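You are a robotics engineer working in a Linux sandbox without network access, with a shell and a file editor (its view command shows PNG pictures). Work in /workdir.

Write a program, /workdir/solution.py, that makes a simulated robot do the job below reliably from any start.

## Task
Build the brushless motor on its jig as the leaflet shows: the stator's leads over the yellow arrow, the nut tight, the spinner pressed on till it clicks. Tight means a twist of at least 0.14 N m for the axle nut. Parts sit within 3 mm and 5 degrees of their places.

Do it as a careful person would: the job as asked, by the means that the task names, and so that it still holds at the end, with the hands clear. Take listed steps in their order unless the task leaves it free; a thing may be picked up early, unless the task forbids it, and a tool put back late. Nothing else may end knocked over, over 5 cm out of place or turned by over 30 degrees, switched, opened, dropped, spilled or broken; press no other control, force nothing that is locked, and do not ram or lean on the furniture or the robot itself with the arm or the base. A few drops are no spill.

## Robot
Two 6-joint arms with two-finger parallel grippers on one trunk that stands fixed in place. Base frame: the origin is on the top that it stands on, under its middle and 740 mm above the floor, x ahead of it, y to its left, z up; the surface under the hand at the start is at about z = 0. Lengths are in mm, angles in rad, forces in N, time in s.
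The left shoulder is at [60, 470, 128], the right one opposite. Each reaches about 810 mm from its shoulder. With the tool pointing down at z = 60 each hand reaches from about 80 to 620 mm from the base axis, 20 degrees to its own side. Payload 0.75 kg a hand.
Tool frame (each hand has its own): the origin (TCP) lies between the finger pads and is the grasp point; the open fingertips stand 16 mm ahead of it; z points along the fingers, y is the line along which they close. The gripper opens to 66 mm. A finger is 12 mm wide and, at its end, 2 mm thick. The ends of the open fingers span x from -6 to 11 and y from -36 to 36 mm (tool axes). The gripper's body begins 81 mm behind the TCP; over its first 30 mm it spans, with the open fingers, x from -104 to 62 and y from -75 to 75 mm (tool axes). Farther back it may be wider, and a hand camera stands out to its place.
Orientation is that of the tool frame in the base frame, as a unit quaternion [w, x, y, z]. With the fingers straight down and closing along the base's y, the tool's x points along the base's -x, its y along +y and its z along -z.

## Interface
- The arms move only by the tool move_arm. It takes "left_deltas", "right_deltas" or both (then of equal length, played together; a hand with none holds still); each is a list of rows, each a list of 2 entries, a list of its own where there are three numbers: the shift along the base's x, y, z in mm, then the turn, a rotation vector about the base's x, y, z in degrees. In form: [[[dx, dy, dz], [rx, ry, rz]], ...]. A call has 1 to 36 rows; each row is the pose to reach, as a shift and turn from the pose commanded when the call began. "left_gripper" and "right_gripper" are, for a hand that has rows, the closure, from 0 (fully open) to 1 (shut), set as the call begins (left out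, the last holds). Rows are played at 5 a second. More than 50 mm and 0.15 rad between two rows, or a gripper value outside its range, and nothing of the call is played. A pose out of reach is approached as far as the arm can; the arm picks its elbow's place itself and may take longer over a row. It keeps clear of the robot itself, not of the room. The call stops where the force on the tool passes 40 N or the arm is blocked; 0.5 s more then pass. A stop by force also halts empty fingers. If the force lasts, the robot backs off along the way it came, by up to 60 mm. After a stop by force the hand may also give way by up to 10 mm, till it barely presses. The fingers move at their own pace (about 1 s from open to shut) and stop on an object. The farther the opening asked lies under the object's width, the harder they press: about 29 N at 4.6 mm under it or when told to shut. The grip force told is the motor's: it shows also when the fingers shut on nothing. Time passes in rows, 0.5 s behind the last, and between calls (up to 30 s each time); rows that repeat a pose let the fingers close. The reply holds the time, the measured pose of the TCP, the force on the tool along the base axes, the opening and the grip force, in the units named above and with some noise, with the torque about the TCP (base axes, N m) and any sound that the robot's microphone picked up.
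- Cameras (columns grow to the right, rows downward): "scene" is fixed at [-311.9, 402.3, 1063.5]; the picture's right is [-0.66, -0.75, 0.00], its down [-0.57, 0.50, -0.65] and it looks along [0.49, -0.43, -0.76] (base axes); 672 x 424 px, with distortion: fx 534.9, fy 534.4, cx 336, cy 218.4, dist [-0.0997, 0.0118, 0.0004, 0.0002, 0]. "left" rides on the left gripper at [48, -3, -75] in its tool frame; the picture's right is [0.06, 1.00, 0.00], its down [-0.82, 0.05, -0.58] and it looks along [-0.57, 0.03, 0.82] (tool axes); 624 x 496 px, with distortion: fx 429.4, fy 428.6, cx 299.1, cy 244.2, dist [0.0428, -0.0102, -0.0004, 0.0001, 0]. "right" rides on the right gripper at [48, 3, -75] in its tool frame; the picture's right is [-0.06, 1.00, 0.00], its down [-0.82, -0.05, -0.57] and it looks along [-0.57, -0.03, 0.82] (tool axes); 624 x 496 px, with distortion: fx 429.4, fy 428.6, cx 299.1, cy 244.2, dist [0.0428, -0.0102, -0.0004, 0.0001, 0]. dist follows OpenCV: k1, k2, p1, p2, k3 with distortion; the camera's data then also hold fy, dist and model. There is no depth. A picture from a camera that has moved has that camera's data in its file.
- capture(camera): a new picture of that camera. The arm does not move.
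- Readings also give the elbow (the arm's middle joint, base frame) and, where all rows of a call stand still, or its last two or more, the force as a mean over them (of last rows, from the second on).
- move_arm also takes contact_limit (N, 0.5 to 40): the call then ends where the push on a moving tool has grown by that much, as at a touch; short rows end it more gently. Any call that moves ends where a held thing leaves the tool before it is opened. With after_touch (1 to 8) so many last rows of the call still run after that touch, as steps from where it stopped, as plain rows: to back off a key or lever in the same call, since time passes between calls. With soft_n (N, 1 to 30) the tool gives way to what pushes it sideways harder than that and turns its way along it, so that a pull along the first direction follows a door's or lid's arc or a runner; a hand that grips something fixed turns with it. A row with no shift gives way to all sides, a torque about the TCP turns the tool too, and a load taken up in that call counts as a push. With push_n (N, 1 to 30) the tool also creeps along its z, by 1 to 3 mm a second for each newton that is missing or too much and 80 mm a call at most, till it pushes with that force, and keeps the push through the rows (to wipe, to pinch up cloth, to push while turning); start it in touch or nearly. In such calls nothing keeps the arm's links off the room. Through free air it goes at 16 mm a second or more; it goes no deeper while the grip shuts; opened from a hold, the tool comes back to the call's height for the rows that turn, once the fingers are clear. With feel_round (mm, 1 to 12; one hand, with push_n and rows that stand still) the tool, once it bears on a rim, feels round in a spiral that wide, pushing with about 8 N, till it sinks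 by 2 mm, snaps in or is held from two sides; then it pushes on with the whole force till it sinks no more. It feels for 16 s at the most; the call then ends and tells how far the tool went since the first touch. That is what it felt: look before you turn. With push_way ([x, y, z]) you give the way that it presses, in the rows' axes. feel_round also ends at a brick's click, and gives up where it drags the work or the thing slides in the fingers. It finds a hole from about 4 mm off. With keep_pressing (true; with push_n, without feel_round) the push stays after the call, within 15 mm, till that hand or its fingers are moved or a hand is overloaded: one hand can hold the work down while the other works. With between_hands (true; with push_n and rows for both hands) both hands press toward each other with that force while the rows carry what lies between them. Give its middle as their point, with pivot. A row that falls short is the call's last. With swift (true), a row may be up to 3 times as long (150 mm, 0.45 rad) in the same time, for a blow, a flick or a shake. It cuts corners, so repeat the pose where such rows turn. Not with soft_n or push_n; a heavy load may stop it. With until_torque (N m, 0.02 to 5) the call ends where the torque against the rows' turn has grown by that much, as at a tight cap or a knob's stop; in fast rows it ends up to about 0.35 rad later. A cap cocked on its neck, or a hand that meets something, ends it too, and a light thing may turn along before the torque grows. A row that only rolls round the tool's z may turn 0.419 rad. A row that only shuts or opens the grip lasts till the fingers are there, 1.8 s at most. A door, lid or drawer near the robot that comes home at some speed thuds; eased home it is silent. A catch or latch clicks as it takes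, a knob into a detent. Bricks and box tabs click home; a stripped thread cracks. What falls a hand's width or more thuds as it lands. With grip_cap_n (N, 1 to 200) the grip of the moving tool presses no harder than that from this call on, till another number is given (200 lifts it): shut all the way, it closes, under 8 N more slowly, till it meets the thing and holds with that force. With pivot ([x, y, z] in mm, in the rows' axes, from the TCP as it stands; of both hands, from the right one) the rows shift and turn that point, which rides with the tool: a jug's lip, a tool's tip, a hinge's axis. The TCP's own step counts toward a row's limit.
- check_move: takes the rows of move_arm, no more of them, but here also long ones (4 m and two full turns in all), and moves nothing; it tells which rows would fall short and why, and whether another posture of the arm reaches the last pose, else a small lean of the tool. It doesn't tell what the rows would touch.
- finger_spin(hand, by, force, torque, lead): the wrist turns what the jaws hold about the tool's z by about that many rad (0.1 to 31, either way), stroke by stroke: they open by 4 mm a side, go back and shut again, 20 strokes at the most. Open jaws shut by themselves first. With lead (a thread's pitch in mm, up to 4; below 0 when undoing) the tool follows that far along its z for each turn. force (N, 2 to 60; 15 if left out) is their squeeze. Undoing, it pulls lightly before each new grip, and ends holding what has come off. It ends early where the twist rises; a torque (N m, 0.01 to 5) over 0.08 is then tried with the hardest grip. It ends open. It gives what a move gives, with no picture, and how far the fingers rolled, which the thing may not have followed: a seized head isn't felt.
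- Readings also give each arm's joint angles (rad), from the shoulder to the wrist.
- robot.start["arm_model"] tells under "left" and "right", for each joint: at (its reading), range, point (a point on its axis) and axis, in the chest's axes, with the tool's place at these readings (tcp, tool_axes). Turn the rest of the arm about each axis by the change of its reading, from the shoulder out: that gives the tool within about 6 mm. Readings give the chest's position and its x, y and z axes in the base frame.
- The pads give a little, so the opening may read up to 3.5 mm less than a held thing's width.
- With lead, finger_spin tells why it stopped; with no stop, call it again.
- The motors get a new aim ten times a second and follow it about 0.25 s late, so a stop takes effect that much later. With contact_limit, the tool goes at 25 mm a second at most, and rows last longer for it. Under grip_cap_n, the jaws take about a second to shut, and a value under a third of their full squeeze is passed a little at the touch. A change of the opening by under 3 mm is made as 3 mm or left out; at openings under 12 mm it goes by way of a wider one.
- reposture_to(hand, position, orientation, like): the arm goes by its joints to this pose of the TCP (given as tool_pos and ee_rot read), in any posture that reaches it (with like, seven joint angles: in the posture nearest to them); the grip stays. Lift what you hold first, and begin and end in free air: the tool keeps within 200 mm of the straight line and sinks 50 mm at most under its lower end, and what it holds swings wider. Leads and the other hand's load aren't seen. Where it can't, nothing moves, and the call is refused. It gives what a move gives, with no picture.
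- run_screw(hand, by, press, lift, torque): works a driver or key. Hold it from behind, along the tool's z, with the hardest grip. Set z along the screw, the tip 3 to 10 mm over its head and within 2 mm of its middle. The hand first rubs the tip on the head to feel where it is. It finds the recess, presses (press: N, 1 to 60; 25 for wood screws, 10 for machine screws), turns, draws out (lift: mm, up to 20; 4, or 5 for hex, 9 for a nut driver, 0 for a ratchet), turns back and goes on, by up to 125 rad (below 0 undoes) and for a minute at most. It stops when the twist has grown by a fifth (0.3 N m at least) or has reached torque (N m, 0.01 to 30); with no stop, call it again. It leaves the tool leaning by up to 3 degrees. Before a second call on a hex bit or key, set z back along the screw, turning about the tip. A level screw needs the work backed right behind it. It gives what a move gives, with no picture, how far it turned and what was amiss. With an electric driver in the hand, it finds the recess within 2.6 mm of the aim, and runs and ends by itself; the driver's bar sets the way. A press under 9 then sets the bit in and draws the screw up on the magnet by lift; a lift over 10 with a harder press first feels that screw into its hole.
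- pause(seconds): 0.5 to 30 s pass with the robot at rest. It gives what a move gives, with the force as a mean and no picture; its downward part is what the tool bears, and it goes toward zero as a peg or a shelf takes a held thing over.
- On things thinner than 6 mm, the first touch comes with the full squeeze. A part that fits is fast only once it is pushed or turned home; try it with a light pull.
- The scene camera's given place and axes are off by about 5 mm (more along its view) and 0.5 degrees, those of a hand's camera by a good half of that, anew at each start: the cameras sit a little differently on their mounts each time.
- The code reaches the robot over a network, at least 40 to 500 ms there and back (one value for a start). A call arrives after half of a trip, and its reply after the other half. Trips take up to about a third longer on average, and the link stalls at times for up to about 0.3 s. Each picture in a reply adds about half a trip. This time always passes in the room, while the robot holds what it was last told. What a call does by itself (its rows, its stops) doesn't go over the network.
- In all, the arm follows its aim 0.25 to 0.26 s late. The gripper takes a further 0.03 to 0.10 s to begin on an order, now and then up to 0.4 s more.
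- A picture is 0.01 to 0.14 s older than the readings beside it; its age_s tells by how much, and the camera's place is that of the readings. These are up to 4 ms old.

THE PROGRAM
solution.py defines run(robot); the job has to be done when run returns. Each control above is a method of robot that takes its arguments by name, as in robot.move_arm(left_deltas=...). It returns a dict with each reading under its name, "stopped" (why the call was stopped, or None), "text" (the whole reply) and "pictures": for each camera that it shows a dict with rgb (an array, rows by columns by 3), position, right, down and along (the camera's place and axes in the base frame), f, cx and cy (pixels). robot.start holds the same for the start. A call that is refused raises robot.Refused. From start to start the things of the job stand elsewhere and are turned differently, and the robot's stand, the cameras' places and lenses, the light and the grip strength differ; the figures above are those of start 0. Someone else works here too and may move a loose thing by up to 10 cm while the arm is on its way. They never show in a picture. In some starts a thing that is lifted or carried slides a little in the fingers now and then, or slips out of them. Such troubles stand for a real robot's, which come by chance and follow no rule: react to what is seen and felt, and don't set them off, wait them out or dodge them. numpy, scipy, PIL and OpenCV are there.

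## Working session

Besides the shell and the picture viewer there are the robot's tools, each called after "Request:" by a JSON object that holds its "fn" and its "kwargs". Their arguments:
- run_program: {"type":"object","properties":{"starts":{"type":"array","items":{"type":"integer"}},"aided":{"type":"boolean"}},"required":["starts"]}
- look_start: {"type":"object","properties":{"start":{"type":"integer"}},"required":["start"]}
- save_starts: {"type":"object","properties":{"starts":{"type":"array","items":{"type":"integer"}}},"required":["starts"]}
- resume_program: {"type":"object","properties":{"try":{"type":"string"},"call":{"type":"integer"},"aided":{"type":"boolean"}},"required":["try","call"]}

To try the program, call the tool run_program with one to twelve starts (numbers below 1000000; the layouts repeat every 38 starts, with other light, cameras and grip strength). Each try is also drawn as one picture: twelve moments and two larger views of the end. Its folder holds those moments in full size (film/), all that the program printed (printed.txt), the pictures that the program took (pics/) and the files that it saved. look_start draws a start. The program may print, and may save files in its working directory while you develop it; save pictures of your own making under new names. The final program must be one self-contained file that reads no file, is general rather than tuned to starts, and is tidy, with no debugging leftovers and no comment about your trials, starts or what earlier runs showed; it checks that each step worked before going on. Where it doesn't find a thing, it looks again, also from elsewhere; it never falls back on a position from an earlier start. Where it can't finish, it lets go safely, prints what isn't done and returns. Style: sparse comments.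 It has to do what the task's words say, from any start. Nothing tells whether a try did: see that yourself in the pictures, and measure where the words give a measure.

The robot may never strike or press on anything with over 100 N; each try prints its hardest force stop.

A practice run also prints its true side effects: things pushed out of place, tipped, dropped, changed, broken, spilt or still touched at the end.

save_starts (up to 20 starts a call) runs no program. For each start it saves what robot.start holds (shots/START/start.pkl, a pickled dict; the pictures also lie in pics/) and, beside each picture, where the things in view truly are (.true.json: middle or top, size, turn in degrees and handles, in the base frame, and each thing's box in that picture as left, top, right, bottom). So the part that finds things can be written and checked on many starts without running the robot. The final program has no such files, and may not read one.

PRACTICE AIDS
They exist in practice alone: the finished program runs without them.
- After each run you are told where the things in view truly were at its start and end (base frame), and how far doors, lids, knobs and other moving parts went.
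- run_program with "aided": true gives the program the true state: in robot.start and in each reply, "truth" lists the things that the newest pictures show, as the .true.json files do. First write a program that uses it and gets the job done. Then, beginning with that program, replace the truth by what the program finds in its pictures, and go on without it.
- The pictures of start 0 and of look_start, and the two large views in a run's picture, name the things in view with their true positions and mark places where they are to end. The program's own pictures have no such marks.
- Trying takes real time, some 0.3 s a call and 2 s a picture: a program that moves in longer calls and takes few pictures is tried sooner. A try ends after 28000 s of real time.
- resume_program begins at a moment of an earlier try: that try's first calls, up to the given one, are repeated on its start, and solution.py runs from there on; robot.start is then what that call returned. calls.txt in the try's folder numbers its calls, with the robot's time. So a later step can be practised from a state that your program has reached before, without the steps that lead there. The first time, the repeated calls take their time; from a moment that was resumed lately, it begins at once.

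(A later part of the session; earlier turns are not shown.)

```bash
cd /workdir && ls && wc -l src/* && cat build.sh
```

```text
a10.py
a5.py
a6.py
a7.py
a8.py
a9.py
an1.py
an2.py
an3.py
an4.py
an5.py
arm0.py
arm1.py
b1.py
b2.py
base1.py
build.sh
c1.py
c10.py
c11.py
c12.py
c13.py
c2.py
c3.py
c4.py
c5.py
c6.py
c7.py
c8.py
c9.py
d1.py
d2.py
d3.py
d4.py
d5.py
d6.py
d7.py
d8.py
devlog.py
ds.py
dv.sh
e1.py
e2.py
e3.py
e4.py
ed.py
f1.py
f2.py
f3.py
f4.py
fv.py
h1.py
h2.py
h3.py
h4.py
jig0.py
jig1.py
jig2.py
jigfit.pkl
jigfit2.pkl
jigfit3.pkl
kin.py
lg.py
mem.sh
mont.py
o1.py
o1a.txt
o1b.txt
o2.py
o3.py
o4.py
odd.py
p1.py
p2.py
p3.py
pics
probe.pkl
pv.py
r1.py
r2.py
r3.py
rp.py
runs
s1.py
s2.py
s3.py
shots
slips.py
solution.py
src
src_0700
start0
t1.py
t2.py
t3.py
t4.py
tab.py
v.py
v1.py
v2.py
v3.py
vis.py
w1.py
   113 src/10_geometry.py
   259 src/20_picture.py
    71 src/30_jig.py
   190 src/40_parts.py
   310 src/50_hand.py
   131 src/60_room.py
    86 src/62_scene.py
   110 src/63_search.py
   246 src/65_moves.py
   204 src/70_bench.py
   184 src/75_handling.py
   204 src/80_job.py
  2108 total
#!/bin/bash
# build.sh final | build.sh [dev files]; lines ending in "#dev" are dropped from the final build
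cd /workdir
if [ "$1" = final ]; then cat src/*.py | grep -v '#dev$' > solution.py; else cat src/*.py "$@" > solution.py; fi
python3 -c "import ast;ast.parse(open('solution.py').read())"
```

```bash
cd /workdir && cat src/10_geometry.py src/20_picture.py src/30_jig.py
```

```text
"""Builds the brushless motor on its jig. Lengths are in mm, angles in rad."""
import contextlib
import copy
import functools
import itertools

import cv2
import numpy as np
from scipy.ndimage import gaussian_filter1d
from scipy.optimize import least_squares
from scipy.spatial.transform import Rotation

X, Y, Z = np.eye(3)
DOWN = np.diag([-1.0, 1.0, -1.0])


class Lost(Exception):
    """Something is missing that the job cannot do without."""


class Trouble(Exception):
    """A step did not work out."""


# ---------------------------------------------------------------- geometry

def rot(vector):
    return cv2.Rodrigues(np.asarray(vector, float))[0]


def rotvec(R):
    return Rotation.from_matrix(R).as_rotvec()


def pose(R=None, t=(0, 0, 0)):
    T = np.eye(4)
    T[:3, 3] = t
    if R is not None:
        T[:3, :3] = R
    return T


def shift(t):
    return pose(None, t)


def inv(T):
    return pose(T[:3, :3].T, -T[:3, :3].T @ T[:3, 3])


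def apply(T, points):
    return np.asarray(points, float) @ T[:3, :3].T + T[:3, 3]


def nudged(T, step):
    return T @ pose(rot(step[3:]), step[:3])


def offset(A, B):
    """The step that takes pose A to pose B, in A's axes."""
    D = inv(A) @ B
    return np.r_[D[:3, 3], rotvec(D[:3, :3])]


def norm(v):
    return np.linalg.norm(v, axis=-1)


def unit(v):
    return v / np.maximum(norm(v), 1e-9)[..., None]


def heading(angle):
    angle = np.asarray(angle, float)
    return np.stack([np.cos(angle), np.sin(angle), 0 * angle], -1)


def azimuth(v):
    return np.arctan2(v[1], v[0])


def wrap(angle):
    return (angle + np.pi) % (2 * np.pi) - np.pi


def swing(a, b):
    """The smallest rotation that takes direction a to direction b."""
    axis = np.cross(a, b)
    return rot(unit(axis) * np.arctan2(norm(axis), np.dot(a, b)))


def tilt(T):
    return np.arccos(np.clip(T[2, 2], -1, 1))


def slant(tools):
    return np.arccos(np.clip(-tools[..., 2, 2], -1, 1))


def orthonormal(M):
    u, _, vt = np.linalg.svd(M)
    return u @ vt


def lattice(low, high, step):
    axes = [np.linspace(a, b, int(np.ceil((b - a) / step)) + 1) for a, b in zip(low, high)]
    return np.stack(np.meshgrid(*axes), -1).reshape(-1, 3)


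def facing(yaw, lean=0.0):
    """Tool axes: the camera looks toward yaw; the fingers lean that way from straight down."""
    return rot(Z * yaw) @ rot(-Y * lean) @ DOWN


# ---------------------------------------------------------------- pictures and edge fitting

BLUE = np.array([-0.5, -0.5, 1.0])
DARK = np.array([-0.4, -0.4, -0.4])
WHITE = np.array([0.0, 0.0, 1.0])
WOOD = np.array([1.0, 0.0, -1.0])
RED = np.array([1.0, -1.5, 0.5])
BRASS = np.array([0.3, 0.5, -1.3])
COPPER = np.array([1.0, -0.6, -0.4])
ANY = np.zeros(3)
TINT = 1.35 * np.eye(3) - 0.3  # Makes a change of hue count for more than one of brightness.


class Picture:
    def __init__(self, data):
        self.rgb = np.asarray(data["rgb"], np.float32)
        self.size = np.array(self.rgb.shape[1::-1])
        self.focal = np.array([data["f"], data.get("fy", data["f"])])
        self.centre = np.array([data["cx"], data["cy"]])
        self.dist = np.array(data.get("dist", np.zeros(5)), float)
        axes = np.column_stack([data["right"], data["down"], data["along"]])
        self.told = pose(orthonormal(axes), data["position"])
        self.pose = self.told
        self.free = np.pad(np.ones(self.size[::-1] - 2, np.float32), 1)
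        self.slope_maps = {}

    @property
    def eye(self):
        return self.pose[:3, 3]

    def lens(self, P):
        depth = np.maximum(P[..., 2], 1e-3)
        x, y = np.clip(P[..., 0] / depth, -1.5, 1.5), np.clip(P[..., 1] / depth, -1.5, 1.5)
        k1, k2, p1, p2, k3 = self.dist
        r = x * x + y * y
        gain = 1 + r * (k1 + r * (k2 + r * k3))
        return self.centre + self.focal * np.stack(
            [x * gain + 2 * p1 * x * y + p2 * (r + 2 * x * x),
             y * gain + p1 * (r + 2 * y * y) + 2 * p2 * x * y], -1)

    def project(self, points, T=np.eye(4)):
        return self.lens(apply(inv(self.pose) @ T, points))

    def at_height(self, pixels, z):
        K = np.array([[self.focal[0], 0, self.centre[0]], [0, self.focal[1], self.centre[1]], [0, 0, 1]])
        flat = cv2.undistortPoints(np.asarray(pixels, float).reshape(-1, 1, 2), K, self.dist)[:, 0]
        rays = np.c_[flat, np.ones(len(flat))] @ self.pose[:3, :3].T
        return self.eye + rays * ((z - self.eye[2]) / np.minimum(rays[:, 2], -1e-3))[:, None]

    def shows(self, pixels):
        return sample(self.free, pixels) > 0.99

    def hide(self, pixels, margin=3):
        hull = cv2.convexHull(np.round(pixels).astype(np.int32).reshape(-1, 2))
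        cv2.fillConvexPoly(self.free, hull, 0)
        cv2.polylines(self.free, [hull], True, 0, 2 * margin)

    def without(self, T, radius, low, high):
        """This picture with a cylinder hidden."""
        view = copy.copy(self)
        view.free = self.free.copy()
        view.hide(self.project(np.concatenate([arc(radius, z, 16, ANY)[:, 0] for z in (low, high)]), T))
        return view

    def reduced(self, factor):
        view = copy.copy(self)
        view.size, view.slope_maps = self.size // factor, {}
        width, height = view.size * factor
        view.rgb, view.free = (cv2.resize(image[:height, :width], view.size, interpolation=cv2.INTER_AREA)
                               for image in (self.rgb, self.free))
        view.focal, view.centre = self.focal / factor, (self.centre + 0.5) / factor - 0.5
        return view

    def slopes(self, colour):
        """The gradient of a colour at each pixel, as a complex number."""
        key = tuple(colour)
        if key not in self.slope_maps:
            if any(key):
                smooth = cv2.GaussianBlur(self.rgb @ np.float32(colour), (0, 0), 1.3)
                down, right = np.gradient(smooth)
                self.slope_maps[key] = np.complex64(right + 1j * down)
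            else:
                maps = np.array([self.slopes(c) for c in (DARK, 1.5 * BLUE)])
                self.slope_maps[key] = np.where(abs(maps[0]) > abs(maps[1]), *maps)
        return self.slope_maps[key]


def sample(image, pixels):
    flat = np.asarray(pixels, np.float32).reshape(-1, 2)
    rows = np.zeros((-(-max(len(flat), 1) // 1024) * 1024, 2), np.float32)
    rows[:len(flat)] = flat
    values = cv2.remap(image, rows.reshape(-1, 1024, 2), None, cv2.INTER_LINEAR)
    return values.reshape(len(rows), -1)[:len(flat)].reshape(np.shape(pixels)[:-1] + image.shape[2:])


# A rim is an array of edge points, each with its place, its tangent, the way out of the
# thing, and the colour weights that are higher inside than outside.

def rim(points, along, out, colour):
    return np.stack(np.broadcast_arrays(points, along, out, colour), 1).astype(float)


def line(a, b, count, out, colour):
    a, b = np.asarray(a, float), np.asarray(b, float)
    return rim(a + (b - a) * (np.arange(count)[:, None] + 0.5) / count, unit(b - a), out, colour)


def arc(radius, z, count, colour, start=0.0, end=2 * np.pi, centre=(0, 0, 0)):
    out = heading(start + (end - start) * (np.arange(count) + 0.5) / count)
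    return rim(out * radius + Z * z + centre, np.cross(Z, out), out, colour)


def bore(radius, z, count, colour):
    return arc(radius, z, count, colour) * np.array([1, 1, -1, 1])[:, None]


def turned_away(edges, eye, limit=0.0):
    return edges[(unit(eye - edges[:, 0]) * edges[:, 2]).sum(1) < limit]


def flanks(radius, low, high, count, colour, eye):
    """The two straight sides of an upright cylinder's outline."""
    if norm(eye[:2]) < radius + 0.25 * abs(eye[2] - high):
        return np.zeros((0, 4, 3))
    outs = heading(azimuth(eye) + np.array([-1, 1]) * np.arccos(radius / norm(eye[:2])))
    return np.concatenate([line(o * radius + Z * low, o * radius + Z * high, count, o, colour) for o in outs])


def outline(profile, colour, eye, spacing=2.0):
    """The outline of a convex turned shape, given as (radius, z) from its foot up."""
    corners = np.array(profile, float)
    faces = unit(np.diff(corners, axis=0))[:, ::-1] * [1, -1]
    faces = np.concatenate([[[0, -1]], faces, [[0, 1]]])
    edges = []
    for (r, z), below, above in zip(corners, faces, faces[1:]):
        ring = arc(r, z, int(2 * np.pi * r / spacing), colour)
        normals = [ring[:, 2] * face[0] + Z * face[1] for face in (below, above)]
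        fronts = [((eye - ring[:, 0]) * n).sum(1) > 0 for n in normals]
        ring[:, 2] = unit(sum(normals))
        edges.append(ring[fronts[0] != fronts[1]])
    for a, b, face in zip(corners, corners[1:], faces[1:]):
        cosine = (face @ a - face[1] * eye[2]) / (face[0] * norm(eye[:2]) + 1e-9)
        length = norm(b - a) * norm(np.cross(unit(eye), Z))
        if abs(cosine) < 0.97 and length > spacing:
            for o in heading(azimuth(eye) + np.array([-1, 1]) * np.arccos(cosine)):
                edges.append(line(o * a[0] + Z * a[1], o * b[0] + Z * b[1], int(length / spacing),
                                  o * face[0] + Z * face[1], colour))
    return np.concatenate(edges)


def stepped_outline(drums, colour, eye, spacing=2.0):
    """The outline of two cylinders (radius, low, high) that stand one on the other."""
    edges = []
    for (r, *ends), (radius, low, high) in (drums, drums[::-1]):
        own = outline([(r, z) for z in ends], colour, eye, spacing)
        rays = own[:, 0] + np.linspace(-2, 2, 41)[:, None, None] * radius * unit(eye - own[:, 0])
        edges.append(own[~((norm(rays[..., :2]) < radius) & (low < rays[..., 2]) & (rays[..., 2] < high)).any(0)])
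    return np.concatenate(edges)


def behind(points, eye, radius, low, high):
    """Which points an upright cylinder round the origin hides."""
    rays = eye - points
    steps = (np.linspace(low, high, 12)[:, None] - points[:, 2]) / np.maximum(rays[:, 2], 1e-3)
    passed = points[:, :2] + steps[..., None] * rays[:, :2]
    return ((norm(passed) < radius) & (steps > 1e-3)).any(0)


def drawn(picture, T, edges):
    """Edge points in the picture, with their tangents and outward normals."""
    at, ahead, outside = picture.project(edges[:, 0] + 0.1 * np.array([0 * edges[:, 1], edges[:, 1], edges[:, 2]]), T)
    tangent = unit(ahead - at)
    normal = tangent[:, ::-1] * [-1, 1]
    return at, tangent, normal * np.where(((outside - at) * normal).sum(1) < 0, -1, 1)[:, None]


def agreement(picture, T, edges, shifts):
    """How well edges agree with the picture's, from 0 to 1, when moved by each of some level shifts."""
    at, _, normal = drawn(picture, T, edges)
    moves = np.float32([picture.project(edges[:, 0], shift(way) @ T) - at for way in (X, Y)])
    u, v = (np.clip(np.float32(shifts) @ moves[..., k] + np.float32(at[:, k] + 0.5), 0, picture.size[k] - 1)
            .astype(int) for k in (0, 1))
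    index, total = v * picture.size[0] + u, 0
    for colour in np.unique(edges[:, 3], axis=0):
        same = (edges[:, 3] == colour).all(1)
        slope = picture.slopes(colour).take(index[:, same]) * np.complex64(normal[same] @ [-1, 1j])
        strength = np.maximum((slope.real if colour.any() else abs(slope.real)) - abs(slope.imag), 0)
        total += (picture.free.take(index[:, same]) * strength / (strength + 4)).sum(1)
    return total / max(len(edges), 1) + np.zeros(len(shifts))


def best_shift(picture, shape, T, span):
    """Slides a shape sideways by up to span mm; gives the best agreement and the pose for it."""
    step = max(0.6, 2 * norm(picture.eye - T[:3, 3]) / picture.focal[0])
    shifts = lattice((-span, -span, 0), (span, span, 0), step)
    scores = agreement(picture, T, shape(apply(inv(T), picture.eye)), shifts[:, :2])
    return scores.max(), shift(shifts[scores.argmax()]) @ T


def find_edges(picture, T, edges, reach):
    """Looks across each edge point for the picture's edge, up to reach pixels away."""
    colour = edges[:, 3]
    at, tangent, normal = drawn(picture, T, edges)
    steps = np.arange(-reach - 2, reach + 2.1, 0.5)
    across = at[:, None] + normal[:, None] * steps[:, None]
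    profile = sum(sample(picture.rgb, across + k * tangent[:, None]) for k in (-1, 0, 1)) / 3
    slope = -2 * gaussian_filter1d(profile, 1.6, axis=1, order=1)
    strength = np.where(colour.any(1)[:, None], (slope * colour[:, None]).sum(2), norm(slope @ TINT))
    seen = picture.shows(across)
    strength = np.where(seen, strength, 0)
    best = np.argmax((strength * (1 - 0.4 * (steps / (reach + 2)) ** 2))[:, 4:-4], 1) + 4
    before, peak, after = (strength[np.arange(len(at)), best + k] for k in (-1, 0, 1))
    fine = np.clip(0.5 * (before - after) / np.minimum(before - 2 * peak + after, -1e-6), -1, 1)
    found = at + normal * (steps[best] + 0.5 * fine)[:, None]
    sharp = (peak > 2.5) & (peak > 0.97 * np.maximum(before, after)) & (np.minimum(before, after) > 0)
    visible = seen[:, len(steps) // 2 - 4:len(steps) // 2 + 5].all(1)
    return found, normal, sharp & visible, visible


class Fit:
    """The pose near a guess at which a shape's edges lie on those in the pictures.

    Blur makes things look a little larger or smaller, so the edges may also move outward together.
    """

    def __init__(self, pictures, shape, guess, slack, reaches=(8, 5, 3, 2, 2), start=None):
        prior = np.diag(1 / np.r_[slack, 0.35] ** 2)
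        T = guess if start is None else start
        for reach in reaches:
            rows, misses, self.visible = [np.zeros((0, 7))], [np.zeros(0)], 0
            for picture in pictures:
                edges = shape(apply(inv(T), picture.eye))
                found, normal, good, visible = find_edges(picture, T, edges, reach)
                points, normal = edges[good, 0], normal[good]
                at = picture.project(points, T)
                moves = ((picture.project(points + 0.01 * np.eye(3)[:, None], T) - at) * normal).sum(2).T * 100
                rows.append(np.c_[moves, np.cross(points, moves), np.ones(len(at))])
                misses.append(((at - found[good]) * normal).sum(1))
                self.visible += visible.sum()
            A, miss = np.concatenate(rows), np.concatenate(misses)
            drift, step = np.r_[offset(guess, T), 0], np.zeros(7)
            for scale in np.geomspace(reach, max(0.45, reach / 5), 6):
                weight = 1 / (1 + ((miss + A @ step) / scale) ** 2) / 0.7 ** 2
                info = A.T @ (A * weight[:, None])
                step = -np.linalg.solve(info + prior, A.T @ (weight * miss) + prior @ drift)
            T = nudged(T, step[:6])
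        self.pose, self.slack = T, slack
        self.info = info[:6, :6] - np.outer(info[:6, 6], info[6, :6]) / (info[6, 6] + prior[6, 6])
        self.hits = int((abs(miss + A @ step) < max(1.0, 140 / norm(pictures[0].eye - T[:3, 3]))).sum())
        self.quality, self.score = self.hits / max(self.visible, 1), self.hits / (self.visible + 20)


def best_fit(fits):
    return max(fits, key=lambda fit: fit.score)


def highest(candidates):
    return max(candidates, key=lambda candidate: candidate[0])

# ---------------------------------------------------------------- the jig
# Its frame stands on the table under the axle; the yellow arrow points along -x.

JIG_TOP, MOUNT_TOP, BOSS_TOP, AXLE_TOP = 20.0, 25.4, 43.0, 86.0


def jig_plate():
    edges = []
    for angle in np.arange(4) * np.pi / 2:
        edges.append(arc(23.9, MOUNT_TOP, 12, BLUE, angle - 0.5, angle + 0.5))
        u, v = heading(angle + np.pi / 4), heading(angle + 3 * np.pi / 4)
        for side in (v, -v):
            edge = side * 5.56 + Z * 24.4
            edges.append(line(u * 27 + edge, u * 39 + edge, 6, side, BLUE))
        edges.append(line(u * 41.86 - 3 * v + Z * 24.4, u * 41.86 + 3 * v + Z * 24.4, 4, u, BLUE))
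        edges.append(arc(3.37, 26.0, 10, -BLUE, centre=u * 36.33))
    for s in (-1, 1):
        edges.append(line((50 * s, -54, JIG_TOP), (50 * s, 54, JIG_TOP), 20, X * s, DARK))
        edges.append(line((-44, 60 * s, JIG_TOP), (44, 60 * s, JIG_TOP), 20, Y * s, DARK))
    return np.concatenate(edges)


def jig_arrow():
    edges = [line((-33.7, -1, JIG_TOP), (-33.7, 1, JIG_TOP), 2, X, -BLUE)]
    for s in (-1, 1):
        edges.append(line((-34.7, 1.9 * s, JIG_TOP), (-39, 1.9 * s, JIG_TOP), 3, Y * s, -BLUE))
        edges.append(line((-41.25, 3.42 * s, JIG_TOP), (-44.45, 0.85 * s, JIG_TOP), 3, Y * s - X, -BLUE))
    return np.concatenate(edges)


JIG_PLATE, JIG_ARROW = jig_plate(), jig_arrow()


def jig_shape(stack=()):
    """The jig's edges that show past the cylinders (radius, low, high) stacked on it."""
    def shape(eye):
        edges = turned_away(JIG_PLATE, eye, 0.15)
        if not stack:
            edges = np.concatenate([edges, JIG_ARROW])
        for radius, low, high in [(9.8, MOUNT_TOP, BOSS_TOP), (5, BOSS_TOP, AXLE_TOP), *stack]:
            edges = edges[~behind(edges[:, 0], eye, radius + 1, low, high)]
        extra = [] if stack else [flanks(9.8, 28, 38, 5, -BLUE, eye)]
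        bare = max([50] + [high + 8 for _, _, high in stack])
        if bare < 72:
            extra.append(flanks(4.93, bare, 76, int(76 - bare) // 3, ANY, eye))
        return np.concatenate([edges, *extra])
    return shape


def spot_jig(picture, near, span, yaws, scales=(0.92, 1.0, 1.08)):
    """Finds the blue cross round a place; gives the jig's rough pose and how well it matched."""
    blue = picture.rgb @ BLUE / (picture.rgb.mean(2) + 20)
    grid = np.arange(-span - 60, span + 61, 1.5)
    ground = np.stack(np.broadcast_arrays(near[0] + grid[:, None], near[1] + grid, MOUNT_TOP), -1)
    plan = sample((blue > 0.22).astype(np.float32), picture.project(ground))
    a, b = np.meshgrid(*[np.arange(-54, 55, 1.5)] * 2, indexing="ij")
    best = (0.0, np.eye(4))
    for scale in scales:
        for yaw in yaws:
            c, s = np.cos(yaw + np.pi / 4) / scale, np.sin(yaw + np.pi / 4) / scale
            u, v = abs(a * c + b * s), abs(b * c - a * s)
            r = np.hypot(u, v)
            cross = ((r < 24) | (np.maximum(u, v) < 42) & (np.minimum(u, v) < 5.5)) & (r > 10)
            match = cv2.matchTemplate(plan, cross.astype(np.float32), cv2.TM_CCOEFF_NORMED)
            i, j = np.unravel_index(match.argmax(), match.shape)
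            if match[i, j] > best[0]:
                middle = picture.eye + (ground[i + 36, j + 36] - picture.eye) / scale
                best = (match[i, j], pose(rot(Z * yaw), middle - Z * MOUNT_TOP))
    return best[1], best[0]
```

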